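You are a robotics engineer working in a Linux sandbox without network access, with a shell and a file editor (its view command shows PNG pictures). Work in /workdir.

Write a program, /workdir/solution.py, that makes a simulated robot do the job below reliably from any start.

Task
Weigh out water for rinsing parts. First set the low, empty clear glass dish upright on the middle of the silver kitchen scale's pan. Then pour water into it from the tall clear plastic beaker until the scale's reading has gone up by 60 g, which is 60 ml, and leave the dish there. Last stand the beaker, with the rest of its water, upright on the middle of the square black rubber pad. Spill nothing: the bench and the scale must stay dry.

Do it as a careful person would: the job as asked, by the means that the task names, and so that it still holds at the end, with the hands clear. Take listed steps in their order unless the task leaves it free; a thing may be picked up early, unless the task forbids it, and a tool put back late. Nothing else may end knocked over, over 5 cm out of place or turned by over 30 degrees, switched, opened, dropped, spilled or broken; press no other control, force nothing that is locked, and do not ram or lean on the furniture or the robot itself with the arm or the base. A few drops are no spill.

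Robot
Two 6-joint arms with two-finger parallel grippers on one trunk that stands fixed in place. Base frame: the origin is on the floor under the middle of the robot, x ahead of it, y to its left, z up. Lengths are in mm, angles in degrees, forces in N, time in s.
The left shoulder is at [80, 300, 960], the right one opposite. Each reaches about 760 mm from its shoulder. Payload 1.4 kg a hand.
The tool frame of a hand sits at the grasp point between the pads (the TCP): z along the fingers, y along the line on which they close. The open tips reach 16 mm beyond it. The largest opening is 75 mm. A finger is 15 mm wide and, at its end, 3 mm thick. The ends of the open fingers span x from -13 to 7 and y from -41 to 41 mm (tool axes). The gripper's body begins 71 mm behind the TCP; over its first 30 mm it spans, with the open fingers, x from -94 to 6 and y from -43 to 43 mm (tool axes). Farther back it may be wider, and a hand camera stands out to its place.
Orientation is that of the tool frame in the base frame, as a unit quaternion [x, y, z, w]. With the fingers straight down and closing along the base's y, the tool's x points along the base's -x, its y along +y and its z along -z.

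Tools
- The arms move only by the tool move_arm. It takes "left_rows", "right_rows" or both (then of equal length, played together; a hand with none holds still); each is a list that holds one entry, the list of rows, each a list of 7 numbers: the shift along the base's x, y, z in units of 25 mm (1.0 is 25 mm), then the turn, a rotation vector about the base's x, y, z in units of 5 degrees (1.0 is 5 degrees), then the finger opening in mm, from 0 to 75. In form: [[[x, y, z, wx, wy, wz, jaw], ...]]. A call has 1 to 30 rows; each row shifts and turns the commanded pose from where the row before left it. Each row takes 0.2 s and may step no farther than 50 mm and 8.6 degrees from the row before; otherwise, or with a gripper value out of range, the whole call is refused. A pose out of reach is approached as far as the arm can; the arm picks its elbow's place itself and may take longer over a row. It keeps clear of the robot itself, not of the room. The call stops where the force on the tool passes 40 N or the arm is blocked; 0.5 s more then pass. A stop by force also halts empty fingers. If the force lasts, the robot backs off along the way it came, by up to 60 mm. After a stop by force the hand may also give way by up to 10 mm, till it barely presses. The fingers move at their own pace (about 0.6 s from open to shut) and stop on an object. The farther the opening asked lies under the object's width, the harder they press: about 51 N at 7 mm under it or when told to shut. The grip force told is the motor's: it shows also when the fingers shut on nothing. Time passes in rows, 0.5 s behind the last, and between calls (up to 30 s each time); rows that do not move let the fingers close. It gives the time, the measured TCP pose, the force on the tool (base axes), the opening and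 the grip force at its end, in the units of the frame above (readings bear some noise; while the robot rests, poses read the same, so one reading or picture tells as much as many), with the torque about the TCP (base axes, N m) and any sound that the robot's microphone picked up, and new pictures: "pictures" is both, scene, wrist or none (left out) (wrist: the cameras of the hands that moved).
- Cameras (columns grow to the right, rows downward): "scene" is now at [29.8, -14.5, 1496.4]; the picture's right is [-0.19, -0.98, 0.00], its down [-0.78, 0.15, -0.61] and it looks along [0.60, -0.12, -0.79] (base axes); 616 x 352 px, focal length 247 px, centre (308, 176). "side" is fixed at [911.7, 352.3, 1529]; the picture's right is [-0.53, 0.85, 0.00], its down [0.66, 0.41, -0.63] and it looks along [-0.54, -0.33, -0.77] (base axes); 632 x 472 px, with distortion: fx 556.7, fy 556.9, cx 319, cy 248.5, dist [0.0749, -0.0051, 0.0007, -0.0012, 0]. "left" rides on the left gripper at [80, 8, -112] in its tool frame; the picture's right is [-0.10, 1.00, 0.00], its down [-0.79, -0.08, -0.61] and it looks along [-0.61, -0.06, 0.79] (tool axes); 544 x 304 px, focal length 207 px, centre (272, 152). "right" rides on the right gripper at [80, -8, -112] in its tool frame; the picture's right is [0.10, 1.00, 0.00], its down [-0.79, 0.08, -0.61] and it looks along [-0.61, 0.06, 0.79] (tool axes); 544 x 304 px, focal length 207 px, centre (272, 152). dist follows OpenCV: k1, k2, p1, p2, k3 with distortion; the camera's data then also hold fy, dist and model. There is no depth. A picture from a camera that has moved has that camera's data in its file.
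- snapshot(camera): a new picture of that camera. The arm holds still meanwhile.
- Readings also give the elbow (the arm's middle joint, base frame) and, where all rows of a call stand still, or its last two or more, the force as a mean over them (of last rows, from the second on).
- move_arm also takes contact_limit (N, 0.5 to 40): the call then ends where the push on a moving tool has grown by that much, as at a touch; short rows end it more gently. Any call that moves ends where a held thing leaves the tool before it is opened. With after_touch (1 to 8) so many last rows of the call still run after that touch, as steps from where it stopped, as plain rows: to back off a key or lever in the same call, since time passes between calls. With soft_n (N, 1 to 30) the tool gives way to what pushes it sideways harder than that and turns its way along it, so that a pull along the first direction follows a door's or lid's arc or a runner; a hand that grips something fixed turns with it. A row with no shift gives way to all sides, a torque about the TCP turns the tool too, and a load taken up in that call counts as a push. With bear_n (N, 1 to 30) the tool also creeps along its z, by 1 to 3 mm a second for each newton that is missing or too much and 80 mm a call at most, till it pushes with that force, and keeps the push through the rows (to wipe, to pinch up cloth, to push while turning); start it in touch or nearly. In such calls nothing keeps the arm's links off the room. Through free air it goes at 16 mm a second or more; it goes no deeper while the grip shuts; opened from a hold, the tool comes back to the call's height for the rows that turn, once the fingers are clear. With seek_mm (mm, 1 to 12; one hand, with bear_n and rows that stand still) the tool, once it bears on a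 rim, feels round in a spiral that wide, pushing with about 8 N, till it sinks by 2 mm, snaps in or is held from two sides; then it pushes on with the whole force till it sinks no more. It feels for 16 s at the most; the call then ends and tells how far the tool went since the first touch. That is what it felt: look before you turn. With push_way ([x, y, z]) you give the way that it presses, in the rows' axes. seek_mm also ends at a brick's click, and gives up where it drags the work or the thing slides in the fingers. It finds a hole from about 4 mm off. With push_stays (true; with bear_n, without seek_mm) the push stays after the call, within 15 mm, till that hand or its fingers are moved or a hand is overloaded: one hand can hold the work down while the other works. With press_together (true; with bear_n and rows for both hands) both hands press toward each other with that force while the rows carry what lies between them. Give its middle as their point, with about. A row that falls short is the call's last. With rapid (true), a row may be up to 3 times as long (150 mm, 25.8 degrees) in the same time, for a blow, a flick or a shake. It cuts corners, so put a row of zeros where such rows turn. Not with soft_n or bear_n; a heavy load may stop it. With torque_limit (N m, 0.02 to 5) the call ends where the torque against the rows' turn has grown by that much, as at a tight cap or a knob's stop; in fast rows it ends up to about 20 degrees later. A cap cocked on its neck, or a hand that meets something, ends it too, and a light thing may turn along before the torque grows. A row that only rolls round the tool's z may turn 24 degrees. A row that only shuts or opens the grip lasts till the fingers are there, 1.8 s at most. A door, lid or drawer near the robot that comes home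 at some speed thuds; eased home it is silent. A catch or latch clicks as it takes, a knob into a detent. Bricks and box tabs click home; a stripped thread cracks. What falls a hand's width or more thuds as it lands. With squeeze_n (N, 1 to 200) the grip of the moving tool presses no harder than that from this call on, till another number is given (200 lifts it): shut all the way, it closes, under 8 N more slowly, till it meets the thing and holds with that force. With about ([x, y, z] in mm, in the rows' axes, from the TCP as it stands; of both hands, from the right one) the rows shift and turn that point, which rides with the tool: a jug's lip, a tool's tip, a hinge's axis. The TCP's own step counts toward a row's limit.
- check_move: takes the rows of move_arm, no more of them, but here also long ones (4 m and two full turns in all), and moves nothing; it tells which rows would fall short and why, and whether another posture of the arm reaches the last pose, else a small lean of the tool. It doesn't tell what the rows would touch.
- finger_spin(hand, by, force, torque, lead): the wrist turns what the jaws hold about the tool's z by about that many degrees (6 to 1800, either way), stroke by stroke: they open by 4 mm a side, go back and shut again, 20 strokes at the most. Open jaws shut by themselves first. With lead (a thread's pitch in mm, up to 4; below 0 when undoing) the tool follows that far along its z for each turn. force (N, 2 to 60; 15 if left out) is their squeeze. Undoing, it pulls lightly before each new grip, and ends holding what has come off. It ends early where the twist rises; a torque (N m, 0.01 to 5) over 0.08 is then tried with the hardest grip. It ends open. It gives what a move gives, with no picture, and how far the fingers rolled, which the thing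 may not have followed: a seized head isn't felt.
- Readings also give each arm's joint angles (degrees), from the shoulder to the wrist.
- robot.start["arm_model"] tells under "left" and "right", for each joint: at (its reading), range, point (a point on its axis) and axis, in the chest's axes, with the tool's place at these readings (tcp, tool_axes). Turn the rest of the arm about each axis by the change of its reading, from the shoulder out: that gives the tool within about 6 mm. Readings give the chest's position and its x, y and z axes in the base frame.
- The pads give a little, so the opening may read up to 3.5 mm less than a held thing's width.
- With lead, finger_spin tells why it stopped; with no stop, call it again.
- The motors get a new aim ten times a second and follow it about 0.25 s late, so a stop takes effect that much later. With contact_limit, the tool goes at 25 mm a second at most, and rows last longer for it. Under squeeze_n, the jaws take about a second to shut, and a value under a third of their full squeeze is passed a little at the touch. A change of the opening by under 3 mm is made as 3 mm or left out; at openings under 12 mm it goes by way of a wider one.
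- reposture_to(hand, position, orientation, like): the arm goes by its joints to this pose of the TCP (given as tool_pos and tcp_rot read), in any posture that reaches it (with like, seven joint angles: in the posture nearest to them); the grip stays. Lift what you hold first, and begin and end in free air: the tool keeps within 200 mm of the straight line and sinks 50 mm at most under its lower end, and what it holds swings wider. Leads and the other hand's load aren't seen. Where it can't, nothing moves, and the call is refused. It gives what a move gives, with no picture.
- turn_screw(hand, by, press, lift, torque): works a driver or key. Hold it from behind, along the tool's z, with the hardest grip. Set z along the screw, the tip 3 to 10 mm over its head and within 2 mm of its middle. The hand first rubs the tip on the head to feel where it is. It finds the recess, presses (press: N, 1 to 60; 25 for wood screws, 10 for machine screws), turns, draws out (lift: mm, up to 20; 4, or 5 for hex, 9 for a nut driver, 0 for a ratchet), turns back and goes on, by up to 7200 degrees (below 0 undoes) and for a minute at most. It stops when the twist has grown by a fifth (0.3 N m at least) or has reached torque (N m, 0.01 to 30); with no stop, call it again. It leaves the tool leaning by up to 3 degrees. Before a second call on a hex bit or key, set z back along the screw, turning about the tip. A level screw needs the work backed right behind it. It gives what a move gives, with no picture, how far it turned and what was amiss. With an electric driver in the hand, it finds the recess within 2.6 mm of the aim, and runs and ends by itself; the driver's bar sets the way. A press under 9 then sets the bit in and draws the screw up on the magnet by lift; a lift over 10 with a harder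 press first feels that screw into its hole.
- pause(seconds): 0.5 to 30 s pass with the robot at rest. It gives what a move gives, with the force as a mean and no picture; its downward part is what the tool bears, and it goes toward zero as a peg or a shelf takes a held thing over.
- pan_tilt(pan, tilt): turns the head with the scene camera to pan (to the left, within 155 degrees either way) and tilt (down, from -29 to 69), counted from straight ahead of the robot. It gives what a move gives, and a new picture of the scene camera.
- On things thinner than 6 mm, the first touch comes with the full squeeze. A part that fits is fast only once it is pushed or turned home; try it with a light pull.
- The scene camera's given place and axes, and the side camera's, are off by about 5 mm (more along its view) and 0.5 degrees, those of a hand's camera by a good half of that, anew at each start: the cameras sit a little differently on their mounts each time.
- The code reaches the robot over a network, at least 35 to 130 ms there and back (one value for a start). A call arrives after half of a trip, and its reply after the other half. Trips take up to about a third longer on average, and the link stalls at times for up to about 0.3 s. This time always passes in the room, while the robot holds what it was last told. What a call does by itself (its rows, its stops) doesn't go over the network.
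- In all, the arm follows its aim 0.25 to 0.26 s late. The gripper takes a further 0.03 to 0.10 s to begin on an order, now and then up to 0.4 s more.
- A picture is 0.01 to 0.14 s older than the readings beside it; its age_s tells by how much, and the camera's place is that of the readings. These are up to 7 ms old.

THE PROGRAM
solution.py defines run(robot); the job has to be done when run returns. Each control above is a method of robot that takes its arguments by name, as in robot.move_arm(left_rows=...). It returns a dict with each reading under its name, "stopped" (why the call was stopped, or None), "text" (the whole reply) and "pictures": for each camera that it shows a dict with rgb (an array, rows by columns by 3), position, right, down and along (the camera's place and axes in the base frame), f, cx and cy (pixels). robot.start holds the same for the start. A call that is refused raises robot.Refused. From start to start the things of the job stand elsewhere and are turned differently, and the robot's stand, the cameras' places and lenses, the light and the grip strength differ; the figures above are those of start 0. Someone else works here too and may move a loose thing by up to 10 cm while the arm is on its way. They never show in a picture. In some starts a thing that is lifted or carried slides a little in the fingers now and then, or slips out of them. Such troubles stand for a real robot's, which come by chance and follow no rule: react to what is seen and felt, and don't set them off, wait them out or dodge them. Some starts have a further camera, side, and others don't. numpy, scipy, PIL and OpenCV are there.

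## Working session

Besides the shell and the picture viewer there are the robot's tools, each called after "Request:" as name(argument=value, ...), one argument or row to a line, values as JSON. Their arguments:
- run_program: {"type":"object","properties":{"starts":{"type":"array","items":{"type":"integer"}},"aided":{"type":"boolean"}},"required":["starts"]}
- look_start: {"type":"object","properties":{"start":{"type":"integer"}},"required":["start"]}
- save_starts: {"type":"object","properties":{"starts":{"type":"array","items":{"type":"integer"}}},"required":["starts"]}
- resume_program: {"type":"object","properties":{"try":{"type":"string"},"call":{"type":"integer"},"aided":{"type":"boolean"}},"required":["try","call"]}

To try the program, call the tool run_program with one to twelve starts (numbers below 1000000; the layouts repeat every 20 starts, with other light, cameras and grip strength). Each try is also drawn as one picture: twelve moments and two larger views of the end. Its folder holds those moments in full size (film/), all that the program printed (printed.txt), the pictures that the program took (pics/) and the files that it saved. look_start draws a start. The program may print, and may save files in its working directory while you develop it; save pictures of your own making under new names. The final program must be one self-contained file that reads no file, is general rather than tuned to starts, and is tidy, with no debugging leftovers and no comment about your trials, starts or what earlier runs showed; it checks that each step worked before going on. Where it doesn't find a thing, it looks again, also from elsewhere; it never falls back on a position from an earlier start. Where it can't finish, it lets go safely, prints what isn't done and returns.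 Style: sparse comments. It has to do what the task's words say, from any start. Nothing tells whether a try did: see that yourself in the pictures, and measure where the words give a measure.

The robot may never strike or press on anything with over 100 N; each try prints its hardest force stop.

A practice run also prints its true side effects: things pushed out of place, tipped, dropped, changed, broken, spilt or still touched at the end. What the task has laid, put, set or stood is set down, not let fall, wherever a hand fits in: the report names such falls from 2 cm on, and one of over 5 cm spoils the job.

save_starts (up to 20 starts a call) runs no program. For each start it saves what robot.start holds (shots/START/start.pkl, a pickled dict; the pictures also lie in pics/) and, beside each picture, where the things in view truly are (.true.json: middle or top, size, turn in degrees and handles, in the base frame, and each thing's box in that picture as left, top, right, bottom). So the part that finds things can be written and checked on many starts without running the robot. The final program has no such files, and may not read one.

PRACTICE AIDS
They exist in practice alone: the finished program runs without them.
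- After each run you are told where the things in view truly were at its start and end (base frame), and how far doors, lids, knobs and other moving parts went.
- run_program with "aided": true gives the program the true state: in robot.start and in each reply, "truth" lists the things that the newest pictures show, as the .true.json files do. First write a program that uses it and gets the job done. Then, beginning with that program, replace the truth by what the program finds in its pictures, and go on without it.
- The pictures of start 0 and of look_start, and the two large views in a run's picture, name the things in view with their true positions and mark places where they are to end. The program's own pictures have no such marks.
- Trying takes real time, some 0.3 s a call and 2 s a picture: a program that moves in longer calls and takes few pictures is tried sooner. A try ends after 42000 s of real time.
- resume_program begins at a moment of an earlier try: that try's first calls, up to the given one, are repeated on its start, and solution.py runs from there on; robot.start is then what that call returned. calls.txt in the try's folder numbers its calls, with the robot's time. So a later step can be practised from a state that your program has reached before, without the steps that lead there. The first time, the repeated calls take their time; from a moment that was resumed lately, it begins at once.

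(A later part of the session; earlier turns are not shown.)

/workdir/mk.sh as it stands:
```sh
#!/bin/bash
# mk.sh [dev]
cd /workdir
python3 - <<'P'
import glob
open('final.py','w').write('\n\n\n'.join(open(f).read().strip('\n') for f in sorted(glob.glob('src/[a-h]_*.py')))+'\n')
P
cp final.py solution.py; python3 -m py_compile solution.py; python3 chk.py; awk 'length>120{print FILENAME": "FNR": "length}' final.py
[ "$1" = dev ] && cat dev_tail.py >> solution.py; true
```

Request:
run_program(
  starts=[208,209,210,211,212,213,214,215,216,217,218,219],
)

```text
start 208: the program ran to its end; ended at 314 s after 237 calls; force stops 0; side effects: none; picture: runs/024_start208/film.png
truly, at the start (base frame, mm): glass rinsing dish middle [686.0, -64.0, 790.0], turned -82.0 degrees; kitchen scale pan top [638.0, 130.0, 778.0], turned -90.0 degrees; plastic water beaker middle [484.0, -195.0, 808.0], turned -97.0 degrees; black rubber pad middle [510.0, -50.0, 760.0], turned 180.0 degrees; steel parts dish middle [590.0, 370.0, 781.0], turned 180.0 degrees; kitchen scale tare button middle [534.0, 75.0, 779.0], slid to -0.0 (shut 0.0, open 2.0); kitchen scale middle [620.0, 130.0, 769.0], turned -90.0 degrees
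truly, at the end (base frame, mm): glass rinsing dish middle [638.0, 128.0, 808.0], turned -57.0 degrees; kitchen scale pan top [638.0, 130.0, 778.0], turned -90.0 degrees; plastic water beaker middle [509.0, -49.0, 809.0], turned -86.0 degrees; black rubber pad middle [510.0, -50.0, 760.0], turned 180.0 degrees; kitchen scale tare button middle [534.0, 75.0, 779.0], slid to -0.0 (shut 0.0, open 2.0); kitchen scale middle [620.0, 130.0, 769.0], turned -90.0 degrees; square processor chip middle [480.0, -475.0, 763.0], turned -172.0 degrees; salmon soldering mat middle [525.0, -398.0, 761.0], turned 180.0 degrees; blue repaired board middle [550.0, -460.0, 764.0], turned -168.0 degrees; cut shield lid middle [590.0, -450.0, 763.0], turned -103.0 degrees; yellow oil bottle cap middle [584.0, -618.0, 828.0], turned 180.0 degrees; red precision screwdriver middle [697.0, -425.0, 819.0], turned 180.0 degrees; blue precision screwdriver middle [697.0, -453.0, 819.0], turned 180.0 degrees; yellow precision screwdriver middle [697.0, -481.0, 819.0], turned 180.0 degrees; yellow oil bottle middle [584.0, -618.0, 786.0], turned 180.0 degrees; small shield plate middle [549.0, -624.0, 760.0], turned 180.0 degrees
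truly, parts that move: kitchen scale tare button slides from 0 (shut) to 2 (open) mm: -0 at the start, -0 to -0 on the way, -0 at the end; shallow bench drawer slides from 0 (shut) to 340 (open) mm: 0 at the start, 0 to 0 on the way, 0 at the end; soldering heat knob turns from 0 (shut) to 90 (open) degrees: 0 at the start, 0 to 0 on the way, 0 at the end; top bench drawer slides from 0 (shut) to 340 (open) mm: 0 at the start, 0 to 0 on the way, 0 at the end; desk fan speed dial turns from 0 (shut) to 120 (open) degrees: 0 at the start, 0 to 0 on the way, 0 at the end; desk fan vanes turns from 0 (shut) to 180 (open) degrees: -0 at the start, -0 to -0 on the way, -0 at the end; middle bench drawer slides from 0 (shut) to 340 (open) mm: 0 at the start, 0 to 0 on the way, 0 at the end
Looking again, since the left arm can't reach that far.
Looking again, since the left arm can't reach that far.
Looking again, since the left arm can't reach that far.
Done: the reading went up by 61 g.

start 209: the program ran to its end; ended at 206 s after 179 calls; force stops 0; side effects: none; picture: runs/024_start209/film.png
truly, at the start (base frame, mm): glass rinsing dish middle [675.0, -31.0, 790.0], turned -103.0 degrees; kitchen scale pan top [638.0, 130.0, 778.0], turned -90.0 degrees; plastic water beaker middle [528.0, -217.0, 808.0], turned 18.0 degrees; black rubber pad middle [510.0, -50.0, 760.0], turned 180.0 degrees; kitchen scale tare button middle [534.0, 75.0, 779.0], slid to -0.0 (shut 0.0, open 2.0); salmon soldering mat middle [525.0, -398.0, 761.0], turned 180.0 degrees
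truly, at the end (base frame, mm): glass rinsing dish middle [635.0, 130.0, 808.0], turned -125.0 degrees; kitchen scale pan top [638.0, 130.0, 778.0], turned -90.0 degrees; plastic water beaker middle [511.0, -50.0, 809.0], turned 29.0 degrees; black rubber pad middle [510.0, -50.0, 760.0], turned 180.0 degrees; kitchen scale tare button middle [534.0, 75.0, 779.0], slid to -0.0 (shut 0.0, open 2.0); kitchen scale middle [620.0, 130.0, 769.0], turned -90.0 degrees; square processor chip middle [480.0, -475.0, 763.0], turned -172.0 degrees; salmon soldering mat middle [525.0, -398.0, 761.0], turned 180.0 degrees; blue repaired board middle [550.0, -460.0, 764.0], turned -168.0 degrees; cut shield lid middle [590.0, -450.0, 763.0], turned -103.0 degrees; yellow oil bottle cap middle [584.0, -618.0, 828.0], turned 180.0 degrees; red precision screwdriver middle [697.0, -425.0, 819.0], turned 180.0 degrees; blue precision screwdriver middle [697.0, -453.0, 819.0], turned 180.0 degrees; yellow oil bottle middle [584.0, -618.0, 786.0], turned 180.0 degrees; yellow precision screwdriver middle [697.0, -481.0, 819.0], turned 180.0 degrees; small shield plate middle [549.0, -624.0, 760.0], turned 180.0 degrees
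truly, parts that move: kitchen scale tare button slides from 0 (shut) to 2 (open) mm: -0 at the start, -0 to -0 on the way, -0 at the end; soldering heat knob turns from 0 (shut) to 90 (open) degrees: 0 at the start, 0 to 0 on the way, 0 at the end; top bench drawer slides from 0 (shut) to 340 (open) mm: 0 at the start, 0 to 0 on the way, 0 at the end; desk fan speed dial turns from 0 (shut) to 120 (open) degrees: 0 at the start, 0 to 0 on the way, 0 at the end; desk fan vanes turns from 0 (shut) to 180 (open) degrees: -0 at the start, -0 to -0 on the way, -0 at the end; shallow bench drawer slides from 0 (shut) to 340 (open) mm: 0 at the start, 0 to 0 on the way, 0 at the end; middle bench drawer slides from 0 (shut) to 340 (open) mm: 0 at the start, 0 to 0 on the way, 0 at the end
Done: the reading went up by 59 g.

start 210: the program ran to its end; ended at 232 s after 193 calls; force stops 0; side effects: none; picture: runs/024_start210/film.png
truly, at the start (base frame, mm): glass rinsing dish middle [678.0, -112.0, 790.0], turned 2.0 degrees; kitchen scale pan top [638.0, 80.0, 778.0], turned -90.0 degrees; plastic water beaker middle [522.0, -273.0, 808.0], turned 85.0 degrees; black rubber pad middle [510.0, -100.0, 760.0], turned 180.0 degrees; steel parts dish middle [590.0, 320.0, 781.0], turned 180.0 degrees; salmon soldering mat middle [525.0, -448.0, 761.0], turned 180.0 degrees; kitchen scale tare button middle [534.0, 25.0, 779.0], slid to -0.0 (shut 0.0, open 2.0); square processor chip middle [480.0, -525.0, 763.0], turned -172.0 degrees; masking tape middle [570.0, 550.0, 772.0], turned 180.0 degrees; blue repaired board middle [550.0, -510.0, 764.0], turned -168.0 degrees
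truly, at the end (base frame, mm): glass rinsing dish middle [640.0, 82.0, 808.0], turned 16.0 degrees; kitchen scale pan top [638.0, 80.0, 778.0], turned -90.0 degrees; plastic water beaker middle [511.0, -103.0, 809.0], turned 95.0 degrees; black rubber pad middle [510.0, -100.0, 760.0], turned 180.0 degrees; kitchen scale tare button middle [534.0, 25.0, 779.0], slid to -0.0 (shut 0.0, open 2.0); kitchen scale middle [620.0, 80.0, 769.0], turned -90.0 degrees; salmon soldering mat middle [525.0, -448.0, 761.0], turned 180.0 degrees; blue repaired board middle [550.0, -510.0, 764.0], turned -168.0 degrees; cut shield lid middle [590.0, -500.0, 763.0], turned -103.0 degrees; red precision screwdriver middle [697.0, -475.0, 819.0], turned 180.0 degrees; blue precision screwdriver middle [697.0, -503.0, 819.0], turned 180.0 degrees; yellow precision screwdriver middle [697.0, -531.0, 819.0], turned 180.0 degrees; steel parts dish middle [590.0, 320.0, 781.0], turned 180.0 degrees; blue soldering iron middle [805.0, -2.0, 794.0], turned 180.0 degrees; yellow oil bottle cap middle [584.0, -668.0, 828.0], turned 180.0 degrees; top bench drawer middle [629.0, 121.0, 646.0], slid to 0.0 (shut 0.0, open 340.0)
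truly, parts that move: kitchen scale tare button slides from 0 (shut) to 2 (open) mm: -0 at the start, -0 to -0 on the way, -0 at the end; top bench drawer slides from 0 (shut) to 340 (open) mm: 0 at the start, 0 to 0 on the way, 0 at the end; shallow bench drawer slides from 0 (shut) to 340 (open) mm: 0 at the start, 0 to 0 on the way, 0 at the end; soldering heat knob turns from 0 (shut) to 90 (open) degrees: 0 at the start, 0 to 0 on the way, 0 at the end; desk fan speed dial turns from 0 (shut) to 120 (open) degrees: 0 at the start, 0 to 0 on the way, 0 at the end; middle bench drawer slides from 0 (shut) to 340 (open) mm: 0 at the start, 0 to 0 on the way, 0 at the end; desk fan vanes turns from 0 (shut) to 180 (open) degrees: -0 at the start, -0 to -0 on the way, -0 at the end
Done: the reading went up by 62 g.

start 211: the program ran to its end; ended at 226 s after 195 calls; force stops 0; side effects: none; picture: runs/024_start211/film.png
truly, at the start (base frame, mm): glass rinsing dish middle [601.0, -27.0, 790.0], turned -99.0 degrees; kitchen scale pan top [588.0, 130.0, 778.0], turned -90.0 degrees; plastic water beaker middle [467.0, -215.0, 808.0], turned 66.0 degrees; black rubber pad middle [447.0, -66.0, 760.0], turned 100.0 degrees; kitchen scale tare button middle [484.0, 75.0, 779.0], slid to -0.0 (shut 0.0, open 2.0); salmon soldering mat middle [475.0, -398.0, 761.0], turned 180.0 degrees; kitchen scale middle [570.0, 130.0, 769.0], turned -90.0 degrees; black memory chip middle [452.0, -454.0, 763.0], turned -149.0 degrees; square processor chip middle [430.0, -475.0, 763.0], turned -172.0 degrees
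truly, at the end (base frame, mm): glass rinsing dish middle [590.0, 128.0, 808.0], turned -91.0 degrees; kitchen scale pan top [588.0, 130.0, 778.0], turned -90.0 degrees; plastic water beaker middle [447.0, -68.0, 809.0], turned 67.0 degrees; black rubber pad middle [447.0, -66.0, 760.0], turned 100.0 degrees; kitchen scale tare button middle [484.0, 75.0, 779.0], slid to -0.0 (shut 0.0, open 2.0); kitchen scale middle [570.0, 130.0, 769.0], turned -90.0 degrees; black memory chip middle [452.0, -454.0, 763.0], turned -149.0 degrees; square processor chip middle [430.0, -475.0, 763.0], turned -172.0 degrees; salmon soldering mat middle [475.0, -398.0, 761.0], turned 180.0 degrees; blue repaired board middle [500.0, -460.0, 764.0], turned -168.0 degrees; cut shield lid middle [540.0, -450.0, 763.0], turned -103.0 degrees; red precision screwdriver middle [647.0, -425.0, 819.0], turned 180.0 degrees; blue precision screwdriver middle [647.0, -453.0, 819.0], turned 180.0 degrees; yellow oil bottle cap middle [534.0, -618.0, 828.0], turned 180.0 degrees; yellow precision screwdriver middle [647.0, -481.0, 819.0], turned 180.0 degrees; yellow oil bottle middle [534.0, -618.0, 786.0], turned 180.0 degrees
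truly, parts that move: kitchen scale tare button slides from 0 (shut) to 2 (open) mm: -0 at the start, -0 to -0 on the way, -0 at the end; soldering heat knob turns from 0 (shut) to 90 (open) degrees: 0 at the start, 0 to 0 on the way, 0 at the end; top bench drawer slides from 0 (shut) to 340 (open) mm: 0 at the start, 0 to 0 on the way, 0 at the end; desk fan speed dial turns from 0 (shut) to 120 (open) degrees: 0 at the start, 0 to 0 on the way, 0 at the end; shallow bench drawer slides from 0 (shut) to 340 (open) mm: 0 at the start, 0 to 0 on the way, 0 at the end; desk fan vanes turns from 0 (shut) to 180 (open) degrees: -0 at the start, -0 to -0 on the way, -0 at the end; middle bench drawer slides from 0 (shut) to 340 (open) mm: 0 at the start, 0 to 0 on the way, 0 at the end
Done: the reading went up by 61 g.

start 212: the program ran to its end; ended at 348 s after 292 calls; force stops 0; side effects: none; picture: runs/024_start212/film.png
truly, at the start (base frame, mm): glass rinsing dish middle [687.0, -27.0, 790.0], turned 2.0 degrees; kitchen scale pan top [638.0, 180.0, 778.0], turned -90.0 degrees; plastic water beaker middle [494.0, -174.0, 808.0], turned 64.0 degrees; black rubber pad middle [514.0, -17.0, 760.0], turned 85.0 degrees; salmon soldering mat middle [525.0, -348.0, 761.0], turned -180.0 degrees; black memory chip middle [502.0, -404.0, 763.0], turned -149.0 degrees; square processor chip middle [480.0, -425.0, 763.0], turned -172.0 degrees; blue repaired board middle [550.0, -410.0, 764.0], turned -168.0 degrees; cut shield lid middle [590.0, -400.0, 763.0], turned -103.0 degrees; kitchen scale tare button middle [534.0, 125.0, 779.0], slid to -0.0 (shut 0.0, open 2.0); steel parts dish middle [590.0, 420.0, 781.0], turned 180.0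 degrees; kitchen scale middle [620.0, 180.0, 769.0], turned -90.0 degrees; red precision screwdriver middle [697.0, -374.0, 819.0], turned 180.0 degrees; long white connector middle [593.0, -537.0, 761.0], turned 180.0 degrees; black driver stand middle [695.0, -400.0, 781.0], turned 180.0 degrees; yellow oil bottle cap middle [585.0, -568.0, 828.0], turned -180.0 degrees
truly, at the end (base frame, mm): glass rinsing dish middle [633.0, 178.0, 808.0], turned -11.0 degrees; kitchen scale pan top [638.0, 180.0, 778.0], turned -90.0 degrees; plastic water beaker middle [508.0, -14.0, 809.0], turned 68.0 degrees; black rubber pad middle [514.0, -16.0, 760.0], turned 85.0 degrees; kitchen scale tare button middle [534.0, 125.0, 779.0], slid to -0.0 (shut 0.0, open 2.0); kitchen scale middle [620.0, 180.0, 769.0], turned -90.0 degrees; square processor chip middle [480.0, -425.0, 763.0], turned -172.0 degrees; black memory chip middle [502.0, -404.0, 763.0], turned -149.0 degrees; salmon soldering mat middle [525.0, -348.0, 761.0], turned -180.0 degrees; blue repaired board middle [550.0, -410.0, 764.0], turned -168.0 degrees; yellow oil bottle cap middle [585.0, -568.0, 828.0], turned -180.0 degrees; cut shield lid middle [590.0, -400.0, 763.0], turned -103.0 degrees; yellow oil bottle middle [585.0, -568.0, 786.0], turned -180.0 degrees; small shield plate middle [549.0, -573.0, 760.0], turned -180.0 degrees; long white connector middle [593.0, -537.0, 761.0], turned 180.0 degrees; amber flux bottle cap middle [599.0, -618.0, 820.0], turned -180.0 degrees
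truly, parts that move: kitchen scale tare button slides from 0 (shut) to 2 (open) mm: -0 at the start, -0 to -0 on the way, -0 at the end; shallow bench drawer slides from 0 (shut) to 340 (open) mm: 0 at the start, 0 to 0 on the way, 0 at the end; soldering heat knob turns from 0 (shut) to 90 (open) degrees: 0 at the start, 0 to 0 on the way, 0 at the end; top bench drawer slides from 0 (shut) to 340 (open) mm: 0 at the start, 0 to 0 on the way, 0 at the end; desk fan speed dial turns from 0 (shut) to 120 (open) degrees: 0 at the start, 0 to 0 on the way, 0 at the end; desk fan vanes turns from 0 (shut) to 180 (open) degrees: -0 at the start, -0 to -0 on the way, -0 at the end; middle bench drawer slides from 0 (shut) to 340 (open) mm: 0 at the start, 0 to 0 on the way, 0 at the end
Looking again, since the left arm stopped: stopped in row 5 (left hand): the held thing left the tool; the commanded pose is now the measured one.
Done: the reading went up by 62 g.

start 213: the program ran to its end; ended at 266 s after 219 calls; force stops 0; side effects: none; picture: runs/024_start213/film.png
truly, at the start (base frame, mm): glass rinsing dish middle [681.0, -126.0, 790.0], turned -89.0 degrees; kitchen scale pan top [638.0, 80.0, 778.0], turned -90.0 degrees; plastic water beaker middle [571.0, -247.0, 808.0], turned -106.0 degrees; black rubber pad middle [510.0, -100.0, 760.0], turned 180.0 degrees; steel parts dish middle [590.0, 320.0, 781.0], turned 180.0 degrees; salmon soldering mat middle [525.0, -448.0, 761.0], turned 180.0 degrees; kitchen scale tare button middle [534.0, 25.0, 779.0], slid to -0.0 (shut 0.0, open 2.0); square processor chip middle [480.0, -525.0, 763.0], turned -172.0 degrees; masking tape middle [570.0, 550.0, 772.0], turned 180.0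 degrees
truly, at the end (base frame, mm): glass rinsing dish middle [640.0, 80.0, 808.0], turned -75.0 degrees; kitchen scale pan top [638.0, 80.0, 778.0], turned -90.0 degrees; plastic water beaker middle [509.0, -100.0, 809.0], turned -75.0 degrees; black rubber pad middle [510.0, -100.0, 760.0], turned 180.0 degrees; kitchen scale tare button middle [534.0, 25.0, 779.0], slid to -0.0 (shut 0.0, open 2.0); kitchen scale middle [620.0, 80.0, 769.0], turned -90.0 degrees; salmon soldering mat middle [525.0, -448.0, 761.0], turned 180.0 degrees; square processor chip middle [480.0, -525.0, 763.0], turned -172.0 degrees; blue repaired board middle [550.0, -510.0, 764.0], turned -168.0 degrees; cut shield lid middle [590.0, -500.0, 763.0], turned -103.0 degrees; red precision screwdriver middle [697.0, -475.0, 819.0], turned 180.0 degrees; blue precision screwdriver middle [697.0, -503.0, 819.0], turned 180.0 degrees; steel parts dish middle [590.0, 320.0, 781.0], turned 180.0 degrees; blue soldering iron middle [805.0, -2.0, 794.0], turned 180.0 degrees; top bench drawer middle [629.0, 121.0, 646.0], slid to 0.0 (shut 0.0, open 340.0); yellow oil bottle cap middle [584.0, -668.0, 828.0], turned 180.0 degrees
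truly, parts that move: kitchen scale tare button slides from 0 (shut) to 2 (open) mm: -0 at the start, -0 to -0 on the way, -0 at the end; top bench drawer slides from 0 (shut) to 340 (open) mm: 0 at the start, 0 to 0 on the way, 0 at the end; soldering heat knob turns from 0 (shut) to 90 (open) degrees: 0 at the start, 0 to 0 on the way, 0 at the end; curing start key slides from 0 (shut) to 2 (open) mm: -0 at the start, -0 to -0 on the way, -0 at the end; desk fan speed dial turns from 0 (shut) to 120 (open) degrees: 0 at the start, 0 to 0 on the way, 0 at the end; middle bench drawer slides from 0 (shut) to 340 (open) mm: 0 at the start, 0 to 0 on the way, 0 at the end; desk fan vanes turns from 0 (shut) to 180 (open) degrees: -0 at the start, -0 to -0 on the way, -0 at the end; shallow bench drawer slides from 0 (shut) to 340 (open) mm: 0 at the start, 0 to 0 on the way, 0 at the end
Done: the reading went up by 62 g.

start 214: the program ran to its end; ended at 212 s after 170 calls; force stops 0; side effects: none; picture: runs/024_start214/film.png
truly, at the start (base frame, mm): glass rinsing dish middle [582.0, -40.0, 790.0], turned 90.0 degrees; kitchen scale pan top [588.0, 180.0, 778.0], turned -90.0 degrees; plastic water beaker middle [507.0, -171.0, 808.0], turned 59.0 degrees; black rubber pad middle [447.0, -5.0, 760.0], turned -98.0 degrees; kitchen scale tare button middle [484.0, 125.0, 779.0], slid to -0.0 (shut 0.0, open 2.0); steel parts dish middle [540.0, 420.0, 781.0], turned 180.0 degrees; kitchen scale middle [570.0, 180.0, 769.0], turned -90.0 degrees; salmon soldering mat middle [475.0, -348.0, 761.0], turned 180.0 degrees; black memory chip middle [452.0, -404.0, 763.0], turned -149.0 degrees; square processor chip middle [430.0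, -425.0, 763.0], turned -172.0 degrees
truly, at the end (base frame, mm): glass rinsing dish middle [588.0, 181.0, 808.0], turned 107.0 degrees; kitchen scale pan top [588.0, 180.0, 778.0], turned -90.0 degrees; plastic water beaker middle [447.0, -6.0, 809.0], turned 49.0 degrees; black rubber pad middle [447.0, -5.0, 760.0], turned -98.0 degrees; kitchen scale tare button middle [484.0, 125.0, 779.0], slid to -0.0 (shut 0.0, open 2.0); kitchen scale middle [570.0, 180.0, 769.0], turned -90.0 degrees; square processor chip middle [430.0, -425.0, 763.0], turned -172.0 degrees; black memory chip middle [452.0, -404.0, 763.0], turned -149.0 degrees; blue repaired board middle [500.0, -410.0, 764.0], turned -168.0 degrees; salmon soldering mat middle [475.0, -348.0, 761.0], turned 180.0 degrees; yellow oil bottle cap middle [534.0, -568.0, 828.0], turned 180.0 degrees; cut shield lid middle [540.0, -400.0, 763.0], turned -103.0 degrees; yellow oil bottle middle [534.0, -568.0, 786.0], turned 180.0 degrees; blue precision screwdriver middle [647.0, -403.0, 819.0], turned 180.0 degrees; yellow precision screwdriver middle [647.0, -431.0, 819.0], turned 180.0 degrees; red precision screwdriver middle [647.0, -375.0, 819.0], turned 180.0 degrees
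truly, parts that move: kitchen scale tare button slides from 0 (shut) to 2 (open) mm: -0 at the start, -0 to -0 on the way, -0 at the end; top bench drawer slides from 0 (shut) to 340 (open) mm: 0 at the start, 0 to 0 on the way, 0 at the end; desk fan vanes turns from 0 (shut) to 180 (open) degrees: -0 at the start, -0 to -0 on the way, -0 at the end; soldering heat knob turns from 0 (shut) to 90 (open) degrees: 0 at the start, 0 to 0 on the way, 0 at the end; desk fan speed dial turns from 0 (shut) to 120 (open) degrees: 0 at the start, 0 to 0 on the way, 0 at the end; shallow bench drawer slides from 0 (shut) to 340 (open) mm: 0 at the start, 0 to 0 on the way, 0 at the end; middle bench drawer slides from 0 (shut) to 340 (open) mm: 0 at the start, 0 to 0 on the way, 0 at the end
Done: the reading went up by 60 g.

start 215: the program ran to its end; ended at 87 s after 39 calls; force stops 0; side effects: none; picture: runs/024_start215/film.png
truly, at the start (base frame, mm): glass rinsing dish middle [673.0, -46.0, 790.0], turned -68.0 degrees; kitchen scale pan top [638.0, 130.0, 778.0], turned -90.0 degrees; plastic water beaker middle [536.0, -179.0, 808.0], turned -106.0 degrees; black rubber pad middle [510.0, -50.0, 760.0], turned 180.0 degrees; kitchen scale tare button middle [534.0, 75.0, 779.0], slid to -0.0 (shut 0.0, open 2.0); salmon soldering mat middle [525.0, -398.0, 761.0], turned 180.0 degrees; black memory chip middle [502.0, -454.0, 763.0], turned -149.0 degrees; square processor chip middle [480.0, -475.0, 763.0], turned -172.0 degrees
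truly, at the end (base frame, mm): glass rinsing dish middle [674.0, -47.0, 790.0], turned -68.0 degrees; kitchen scale pan top [638.0, 130.0, 778.0], turned -90.0 degrees; plastic water beaker middle [536.0, -179.0, 808.0], turned -106.0 degrees; black rubber pad middle [510.0, -50.0, 760.0], turned 180.0 degrees; square processor chip middle [480.0, -475.0, 763.0], turned -172.0 degrees; black memory chip middle [502.0, -454.0, 763.0], turned -149.0 degrees; salmon soldering mat middle [525.0, -398.0, 761.0], turned 180.0 degrees; blue repaired board middle [550.0, -460.0, 764.0], turned -168.0 degrees; cut shield lid middle [590.0, -450.0, 763.0], turned -103.0 degrees; steel parts dish middle [590.0, 370.0, 781.0], turned 180.0 degrees; yellow oil bottle cap middle [584.0, -618.0, 828.0], turned 180.0 degrees; red precision screwdriver middle [697.0, -425.0, 819.0], turned 180.0 degrees; blue precision screwdriver middle [697.0, -453.0, 819.0], turned 180.0 degrees; yellow precision screwdriver middle [697.0, -481.0, 819.0], turned 180.0 degrees; masking tape middle [570.0, 600.0, 772.0], turned 180.0 degrees; yellow oil bottle middle [584.0, -618.0, 786.0], turned 180.0 degrees
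truly, parts that move: kitchen scale tare button slides from 0 (shut) to 2 (open) mm: -0 at the start, -0 to -0 on the way, -0 at the end; soldering heat knob turns from 0 (shut) to 90 (open) degrees: 0 at the start, 0 to 0 on the way, 0 at the end; top bench drawer slides from 0 (shut) to 340 (open) mm: 0 at the start, 0 to 0 on the way, 0 at the end
Looking again, since the left arm can't reach that far.
Looking again, since there is no free spot for the dish.
Looking again, since there is no free spot for the dish.
Looking again, since there is no free spot for the dish.
Looking again, since there is no free spot for the dish.
Looking again, since there is no free spot for the dish.
Looking again, since there is no free spot for the dish.
Looking again, since there is no free spot for the dish.
Looking again, since there is no free spot for the dish.
Looking again, since there is no free spot for the dish.
Giving up, since too many things went wrong.
Not done: the dish is not on the middle of the pan; 0 g are poured instead of 60 g; the beaker is not on the middle of the pad.

start 216: the program ran to its end; ended at 227 s after 198 calls; force stops 0; side effects: none; picture: runs/024_start216/film.png
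truly, at the start (base frame, mm): glass rinsing dish middle [648.0, -158.0, 790.0], turned 7.0 degrees; kitchen scale pan top [638.0, 130.0, 778.0], turned -90.0 degrees; plastic water beaker middle [496.0, -189.0, 808.0], turned 28.0 degrees; black rubber pad middle [508.0, -62.0, 760.0], turned 3.0 degrees; steel parts dish middle [590.0, 370.0, 781.0], turned 180.0 degrees; patterned cloth scrap middle [399.0, -720.0, 760.0], its own corners [[475.0, -706.0, 760.0], [364.0, -651.0, 760.0], [323.0, -734.0, 760.0], [435.0, -788.0, 760.0]], 100% lying open; phone screen middle [116.0, -750.0, 767.0], turned to -0.0 degrees (shut 0.0, open 115.0); black computer mouse middle [423.0, -724.0, 777.0], turned 158.0 degrees; salmon soldering mat middle [525.0, -398.0, 761.0], turned 180.0 degrees; black smartphone middle [116.0, -750.0, 763.0], turned 172.0 degrees; left mouse button middle [451.0, -721.0, 781.0], slid to -0.0 (shut 0.0, open 1.0); kitchen scale tare button middle [534.0, 75.0, 779.0], slid to -0.0 (shut 0.0, open 2.0); blue repaired board middle [550.0, -460.0, 764.0], turned -168.0 degrees; right mouse button middle [440.0, -749.0, 780.0], slid to -0.0 (shut 0.0, open 1.0); kitchen scale middle [620.0, 130.0, 769.0], turned -90.0 degrees; yellow oil bottle middle [584.0, -618.0, 786.0], turned 180.0 degrees
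truly, at the end (base frame, mm): glass rinsing dish middle [637.0, 123.0, 808.0], turned 62.0 degrees; kitchen scale pan top [638.0, 130.0, 778.0], turned -90.0 degrees; plastic water beaker middle [508.0, -60.0, 809.0], turned 38.0 degrees; black rubber pad middle [508.0, -62.0, 760.0], turned 3.0 degrees; kitchen scale tare button middle [534.0, 75.0, 779.0], slid to -0.0 (shut 0.0, open 2.0); kitchen scale middle [620.0, 130.0, 769.0], turned -90.0 degrees; salmon soldering mat middle [525.0, -398.0, 761.0], turned 180.0 degrees; blue repaired board middle [550.0, -460.0, 764.0], turned -168.0 degrees; yellow oil bottle cap middle [584.0, -618.0, 828.0], turned 180.0 degrees; red precision screwdriver middle [697.0, -425.0, 819.0], turned 180.0 degrees; blue precision screwdriver middle [697.0, -453.0, 819.0], turned 180.0 degrees; yellow precision screwdriver middle [697.0, -481.0, 819.0], turned 180.0 degrees; yellow oil bottle middle [584.0, -618.0, 786.0], turned 180.0 degrees; blue soldering iron middle [805.0, 48.0, 794.0], turned 180.0 degrees; top bench drawer middle [629.0, 171.0, 646.0], slid to 0.0 (shut 0.0, open 340.0); black driver stand middle [695.0, -450.0, 781.0], turned 180.0 degrees
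truly, parts that move: phone screen turns from 0 (shut) to 115 (open) degrees: -0 at the start, -0 to -0 on the way, -0 at the end; left mouse button slides from 0 (shut) to 1 (open) mm: -0 at the start, -0 to -0 on the way, -0 at the end; kitchen scale tare button slides from 0 (shut) to 2 (open) mm: -0 at the start, -0 to -0 on the way, -0 at the end; right mouse button slides from 0 (shut) to 1 (open) mm: -0 at the start, -0 to -0 on the way, -0 at the end; soldering heat knob turns from 0 (shut) to 90 (open) degrees: 0 at the start, 0 to 0 on the way, 0 at the end; top bench drawer slides from 0 (shut) to 340 (open) mm: 0 at the start, 0 to 0 on the way, 0 at the end; desk fan speed dial turns from 0 (shut) to 120 (open) degrees: 0 at the start, 0 to 0 on the way, 0 at the end; middle bench drawer slides from 0 (shut) to 340 (open) mm: 0 at the start, 0 to 0 on the way, 0 at the end
Done: the reading went up by 61 g.

start 217: the program ran to its end; ended at 294 s after 273 calls; force stops 0; side effects: none; picture: runs/024_start217/film.png
truly, at the start (base frame, mm): glass rinsing dish middle [698.0, -57.0, 790.0], turned 80.0 degrees; kitchen scale pan top [688.0, 130.0, 778.0], turned -90.0 degrees; plastic water beaker middle [514.0, -230.0, 808.0], turned -20.0 degrees; black rubber pad middle [560.0, -50.0, 760.0], turned 180.0 degrees; kitchen scale tare button middle [584.0, 75.0, 779.0], slid to -0.0 (shut 0.0, open 2.0)
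truly, at the end (base frame, mm): glass rinsing dish middle [689.0, 126.0, 808.0], turned 98.0 degrees; kitchen scale pan top [688.0, 130.0, 778.0], turned -90.0 degrees; plastic water beaker middle [558.0, -46.0, 809.0], turned -8.0 degrees; black rubber pad middle [560.0, -50.0, 760.0], turned 180.0 degrees; kitchen scale tare button middle [584.0, 75.0, 779.0], slid to -0.0 (shut 0.0, open 2.0); kitchen scale middle [670.0, 130.0, 769.0], turned -90.0 degrees; salmon soldering mat middle [575.0, -398.0, 761.0], turned 180.0 degrees; blue repaired board middle [600.0, -460.0, 764.0], turned -168.0 degrees; steel parts dish middle [640.0, 370.0, 781.0], turned 180.0 degrees; yellow oil bottle cap middle [634.0, -618.0, 828.0], turned 180.0 degrees; top bench drawer middle [679.0, 171.0, 646.0], slid to 0.0 (shut 0.0, open 340.0); blue soldering iron middle [855.0, 48.0, 794.0], turned 180.0 degrees; yellow oil bottle middle [634.0, -618.0, 786.0], turned 180.0 degrees; black computer mouse middle [473.0, -724.0, 777.0], turned 158.0 degrees; left mouse button middle [501.0, -721.0, 781.0], slid to -0.0 (shut 0.0, open 1.0); patterned cloth scrap middle [449.0, -720.0, 760.0], its own corners [[525.0, -706.0, 760.0], [414.0, -651.0, 760.0], [373.0, -734.0, 760.0], [485.0, -788.0, 760.0]], 100% lying open
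truly, parts that move: kitchen scale tare button slides from 0 (shut) to 2 (open) mm: -0 at the start, -0 to -0 on the way, -0 at the end; top bench drawer slides from 0 (shut) to 340 (open) mm: 0 at the start, 0 to 0 on the way, 0 at the end; left mouse button slides from 0 (shut) to 1 (open) mm: -0 at the start, -0 to -0 on the way, -0 at the end; shallow bench drawer slides from 0 (shut) to 340 (open) mm: 0 at the start, 0 to 0 on the way, 0 at the end; soldering heat knob turns from 0 (shut) to 90 (open) degrees: 0 at the start, 0 to 0 on the way, 0 at the end; desk fan speed dial turns from 0 (shut) to 120 (open) degrees: 0 at the start, 0 to 0 on the way, 0 at the end; middle bench drawer slides from 0 (shut) to 340 (open) mm: 0 at the start, 0 to 0 on the way, 0 at the end; desk fan vanes turns from 0 (shut) to 180 (open) degrees: -0 at the start, -0 to -0 on the way, -0 at the end
Done: the reading went up by 60 g.

start 218: the program ran to its end; ended at 255 s after 210 calls; force stops 0; side effects: none; picture: runs/024_start218/film.png
truly, at the start (base frame, mm): glass rinsing dish middle [598.0, -22.0, 790.0], turned -90.0 degrees; kitchen scale pan top [588.0, 130.0, 778.0], turned -90.0 degrees; plastic water beaker middle [462.0, -215.0, 808.0], turned -165.0 degrees; black rubber pad middle [460.0, -50.0, 760.0], turned 180.0 degrees; steel parts dish middle [540.0, 370.0, 781.0], turned 180.0 degrees; kitchen scale tare button middle [484.0, 75.0, 779.0], slid to -0.0 (shut 0.0, open 2.0); kitchen scale middle [570.0, 130.0, 769.0], turned -90.0 degrees; salmon soldering mat middle [475.0, -398.0, 761.0], turned 180.0 degrees; black memory chip middle [452.0, -454.0, 763.0], turned -149.0 degrees; square processor chip middle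 [430.0, -475.0, 763.0], turned -172.0 degrees
truly, at the end (base frame, mm): glass rinsing dish middle [586.0, 133.0, 808.0], turned -92.0 degrees; kitchen scale pan top [588.0, 130.0, 778.0], turned -90.0 degrees; plastic water beaker middle [462.0, -49.0, 809.0], turned -162.0 degrees; black rubber pad middle [460.0, -50.0, 760.0], turned 180.0 degrees; kitchen scale tare button middle [484.0, 75.0, 779.0], slid to -0.0 (shut 0.0, open 2.0); kitchen scale middle [570.0, 130.0, 769.0], turned -90.0 degrees; square processor chip middle [430.0, -475.0, 763.0], turned -172.0 degrees; salmon soldering mat middle [475.0, -398.0, 761.0], turned 180.0 degrees; blue repaired board middle [500.0, -460.0, 764.0], turned -168.0 degrees; cut shield lid middle [540.0, -450.0, 763.0], turned -103.0 degrees; yellow oil bottle cap middle [534.0, -618.0, 828.0], turned 180.0 degrees; red precision screwdriver middle [647.0, -425.0, 819.0], turned 180.0 degrees; blue precision screwdriver middle [647.0, -453.0, 819.0], turned 180.0 degrees; yellow precision screwdriver middle [647.0, -481.0, 819.0], turned 180.0 degrees; yellow oil bottle middle [534.0, -618.0, 786.0], turned 180.0 degrees; small shield plate middle [499.0, -624.0, 760.0], turned 180.0 degrees
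truly, parts that move: kitchen scale tare button slides from 0 (shut) to 2 (open) mm: -0 at the start, -0 to -0 on the way, -0 at the end; soldering heat knob turns from 0 (shut) to 90 (open) degrees: 0 at the start, 0 to 0 on the way, 0 at the end; top bench drawer slides from 0 (shut) to 340 (open) mm: 0 at the start, 0 to 0 on the way, 0 at the end; desk fan speed dial turns from 0 (shut) to 120 (open) degrees: 0 at the start, 0 to 0 on the way, 0 at the end; desk fan vanes turns from 0 (shut) to 180 (open) degrees: -0 at the start, -0 to -0 on the way, -0 at the end; shallow bench drawer slides from 0 (shut) to 340 (open) mm: 0 at the start, 0 to 0 on the way, 0 at the end; middle bench drawer slides from 0 (shut) to 340 (open) mm: 0 at the start, 0 to 0 on the way, 0 at the end
Done: the reading went up by 61 g.

start 219: the program ran to its end; ended at 267 s after 237 calls; force stops 0; side effects: none; picture: runs/024_start219/film.png
truly, at the start (base frame, mm): glass rinsing dish middle [635.0, -29.0, 790.0], turned 64.0 degrees; kitchen scale pan top [588.0, 130.0, 778.0], turned -90.0 degrees; plastic water beaker middle [475.0, -176.0, 808.0], turned -7.0 degrees; black rubber pad middle [460.0, -50.0, 760.0], turned -180.0 degrees; steel parts dish middle [540.0, 370.0, 781.0], turned 180.0 degrees; kitchen scale tare button middle [484.0, 75.0, 779.0], slid to -0.0 (shut 0.0, open 2.0); kitchen scale middle [570.0, 130.0, 769.0], turned -90.0 degrees
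truly, at the end (base frame, mm): glass rinsing dish middle [586.0, 130.0, 808.0], turned 82.0 degrees; kitchen scale pan top [588.0, 130.0, 778.0], turned -90.0 degrees; plastic water beaker middle [462.0, -49.0, 809.0], turned 7.0 degrees; black rubber pad middle [460.0, -50.0, 760.0], turned -180.0 degrees; kitchen scale tare button middle [484.0, 75.0, 779.0], slid to -0.0 (shut 0.0, open 2.0); kitchen scale middle [570.0, 130.0, 769.0], turned -90.0 degrees; salmon soldering mat middle [475.0, -398.0, 761.0], turned -180.0 degrees; square processor chip middle [430.0, -475.0, 763.0], turned -172.0 degrees; blue repaired board middle [500.0, -460.0, 764.0], turned -168.0 degrees; cut shield lid middle [540.0, -450.0, 763.0], turned -103.0 degrees; red precision screwdriver middle [647.0, -424.0, 819.0], turned 180.0 degrees; blue precision screwdriver middle [647.0, -452.0, 819.0], turned 180.0 degrees; yellow precision screwdriver middle [647.0, -480.0, 819.0], turned 180.0 degrees; yellow oil bottle cap middle [535.0, -618.0, 828.0], turned -180.0 degrees; yellow oil bottle middle [535.0, -618.0, 786.0], turned -180.0 degrees; black driver stand middle [645.0, -450.0, 781.0], turned 180.0 degrees
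truly, parts that move: kitchen scale tare button slides from 0 (shut) to 2 (open) mm: -0 at the start, -0 to -0 on the way, -0 at the end; soldering heat knob turns from 0 (shut) to 90 (open) degrees: 0 at the start, 0 to 0 on the way, 0 at the end; top bench drawer slides from 0 (shut) to 340 (open) mm: 0 at the start, 0 to 0 on the way, 0 at the end; desk fan speed dial turns from 0 (shut) to 120 (open) degrees: 0 at the start, 0 to 0 on the way, 0 at the end; shallow bench drawer slides from 0 (shut) to 340 (open) mm: 0 at the start, 0 to 0 on the way, 0 at the end; desk fan vanes turns from 0 (shut) to 180 (open) degrees: -0 at the start, -0 to -0 on the way, -0 at the end; middle bench drawer slides from 0 (shut) to 340 (open) mm: 0 at the start, 0 to 0 on the way, 0 at the end
Done: the reading went up by 60 g.
```

```bash
cd /workdir && cat rj.py && cat dev_tail.py && ls runs/024_start215 runs/024_start215/pics | head -40 && cut -c1-170 runs/024_start215/calls.txt | tail -25
```

```text
# replays a run's own solution.py on its logged replies; returns (namespace, job) at the end or at call `upto`
import pickle,os,sys,numpy as np
class Stop(BaseException): pass
def replay_job(run,upto=10**9,patch=None):
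    st,log=pickle.load(open(run+'/log.pkl','rb')); ns={}
    exec(open(run+'/solution.py').read().replace('open("dbg.txt", "w")','open("/dev/null","w")'),ns)
    if patch: patch(ns)
    class R:
        start=st; Refused=type('Refused',(Exception,),{}); n=0
        def __getattr__(s,name):
            def call(**kw):
                if s.n>=min(upto,len(log)): raise Stop
                s.n+=1; assert log[s.n-1][1]==name,(s.n,name,log[s.n-1][1]); return log[s.n-1][3]
            return call
    job=ns['Job'](ns['Spy'](R()))
    try: job.work()
    except (Stop,ns['GiveUp']) as e: print('ended',repr(e))
    return ns,job


# ---- development wrapper
import pickle, traceback
np.set_printoptions(precision=1, suppress=True, linewidth=200)
_f = open("dbg.txt", "w")
def dbg(*a): print(*a, file=_f, flush=True)
class Spy:
    def __init__(s, robot):
        s.r = robot; s.Refused = robot.Refused; s.start = robot.start; s.log = []; s.truth = {t['name']: t for t in robot.start.get('truth', [])}
    def __getattr__(s, name):
        def call(**kw):
            tag = ' '.join(f.name for f in traceback.extract_stack() if f.name in ('survey_bench', 'search', 'take', 'check_hold', 'inspect', 'reading', 'dose'))
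            r = getattr(s.r, name)(**kw); s.log.append((tag, name, kw, r))
            s.truth.update({t['name']: t for t in r.get('truth', [])})
            ex = [l for l in r['text'].split('\n') if l and not l.startswith(('left_', 'right_', 'chest', 'head', 'clock', 'left joints', 'right joints'))]
            if name != 'pan_tilt' and name != 'snapshot' and (ex or r['stopped']): dbg('   !', len(s.log), r['stopped'], ex)
            return r
        return call
_job = None
def _wrap(cls, name, before=None, after=None):
    f = getattr(cls, name)
    def g(s, *a, **k):
        if before: before(s, *a, **k)
        r = f(s, *a, **k)
        if after: after(s, r, *a, **k)
        return r
    setattr(cls, name, g)
def _show(tag, vessel, base):
    j = _job; t = j.robot.truth.get({'dish': 'glass rinsing dish', 'beaker': 'plastic water beaker'}[vessel.name]); e = ''
    if t and base is not None and 'kitchen scale pan' in j.robot.truth:
        shift = np.r_[j.bench.pan[:2] - j.robot.truth['kitchen scale pan']['top'][:2], 0]
        e = f"err {base + vessel.height / 2 * Z - t['centre'] - shift} tilt {t['tilt']}"
    dbg(vessel.name, len(j.robot.log), tag, base, e)
_ms, _fs, _best = match_scores, find_standing, [0]
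def match_scores(*a, **k):
    r = _ms(*a, **k); _best[0] = r.max(); return r
def find_standing(view, vessel, expected, *a):
    r = _fs(view, vessel, expected, *a); _show(('sure' if a[1] < 100 else 'spot') + ' %.2f' % _best[0], vessel, r); return r
def _held(j, view):
    arm, v = j.working, j.carried; R = arm.pose.R @ j.hold.R.T
    _show(f'held {_best[0]:.2f} 0 {j.hold.p} w {arm.opening} off {arm.pose.p - arm.goal.p}', v, arm.pose.p + R @ (v.height / 2 * Z - j.hold.p) - v.height / 2 * Z)
_wrap(Job, '__init__', after=lambda j, r, *a: globals().update(_job=j))
_wrap(Job, 'check_hold', after=_held)
_wrap(Job, 'take', before=lambda j, v, p: dbg('take', v.name, p.arm.side, round(p.merit, 1), p.hold.p, round(np.degrees(np.arccos(-p.hold.R[2, 2]))), round(p.yaw)))
_wrap(Job, 'put_aside', before=lambda j: dbg('aside', j.stance()))
_wrap(Job, 'inspect', after=lambda j, r, *vs: [dbg('OFF BY', v.name, j.at[v] - j.bench.place_for(v)) for v in vs])
_wrap(Job, 'weigh', after=lambda j, r: dbg('WEIGH', j.poured, 'volume', round(j.volume)))
_wrap(Trouble, '__init__', before=lambda t, m: dbg('TROUBLE', len(_job.robot.log), m))
_run = run
def run(robot):
    robot = Spy(robot)
    try: _run(robot)
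    except Exception: dbg(traceback.format_exc()); print('CRASHED')
    finally: dbg('UNDONE', _job.undone()); pickle.dump((robot.start, robot.log), open('log.pkl', 'wb'))
runs/024_start215:
calls.txt
film
film.png
pics
printed.txt
solution.py

runs/024_start215/pics:
000_left.json
000_left.png
000_right.json
000_right.png
000_scene.json
000_scene.png
000_side.json
000_side.png
002_left.json
002_left.png
005_right.json
005_right.png
006_scene.json
006_scene.png
008_left.json
008_left.png
010_left.json
010_left.png
014_right.json
014_right.png
017_right.json
017_right.png
019_right.json
019_right.png
023_left.json
023_left.png
027_left.json
027_left.png
032_left.json
032_left.png
037_left.json
15 24.2 s move_arm
16 24.3 s snapshot
17 27.9 s move_arm
18 31.1 s move_arm
19 31.2 s snapshot
20 33.3 s move_arm
21 34.9 s move_arm
22 35.0 s snapshot
23 37.2 s move_arm
24 38.1 s move_arm
25 38.9 s move_arm
26 39.0 s snapshot
27 40.9 s move_arm
28 41.7 s move_arm
29 42.5 s move_arm
30 43.3 s move_arm
31 43.3 s snapshot
32 46.1 s move_arm
33 46.2 s snapshot
34 77.0 s move_arm
35 78.0 s move_arm
36 80.2 s move_arm
37 81.8 s move_arm
38 83.3 s move_arm
39 86.9 s move_arm
```

View /workdir/runs/024_start215/film.png

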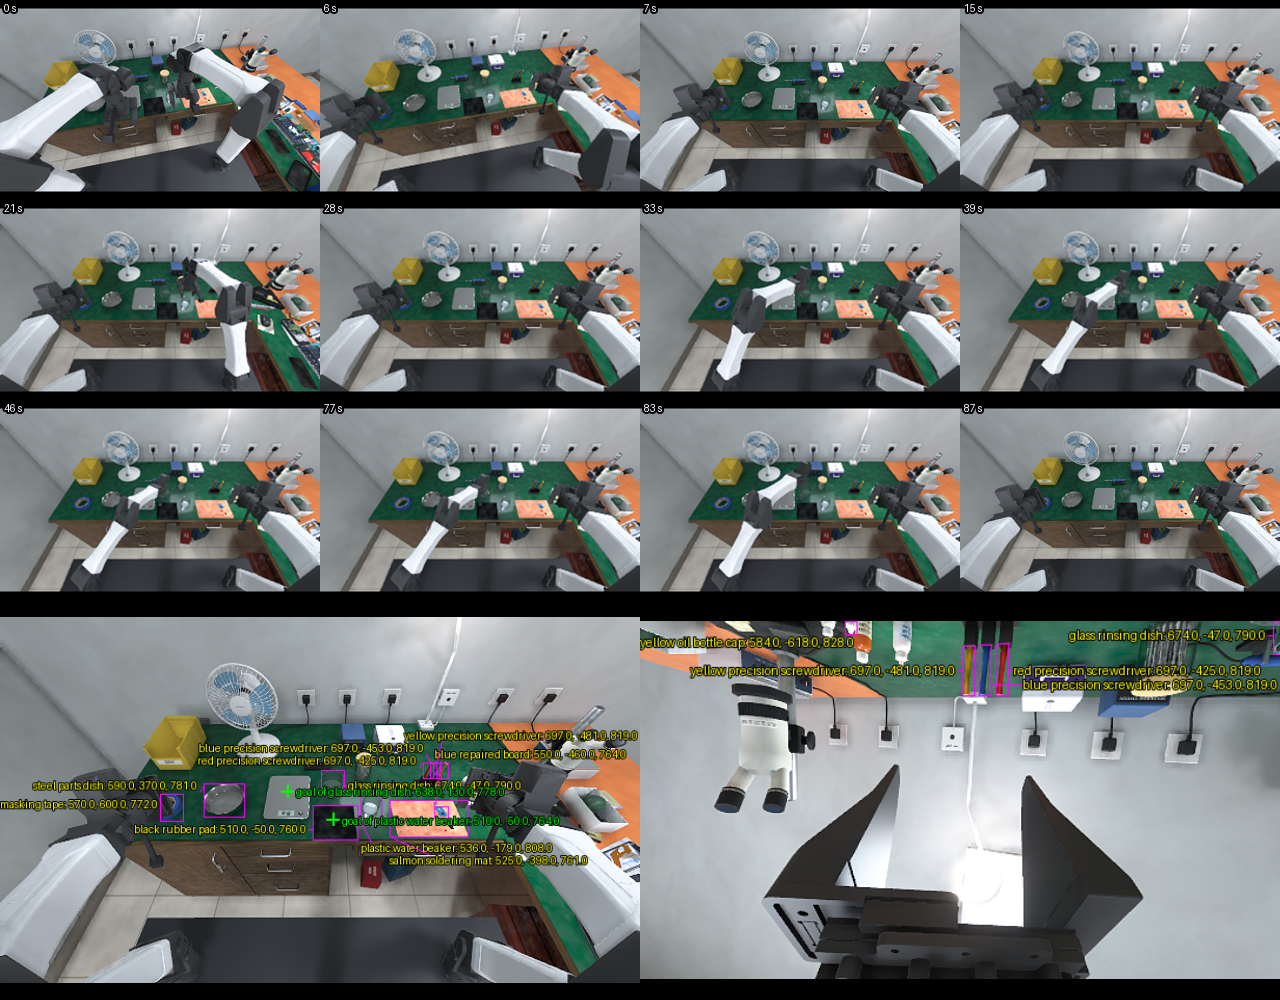

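```bash
cd /workdir && ./mk.sh dev
```

```text
undefined set() attrs set()
unused [] []
```

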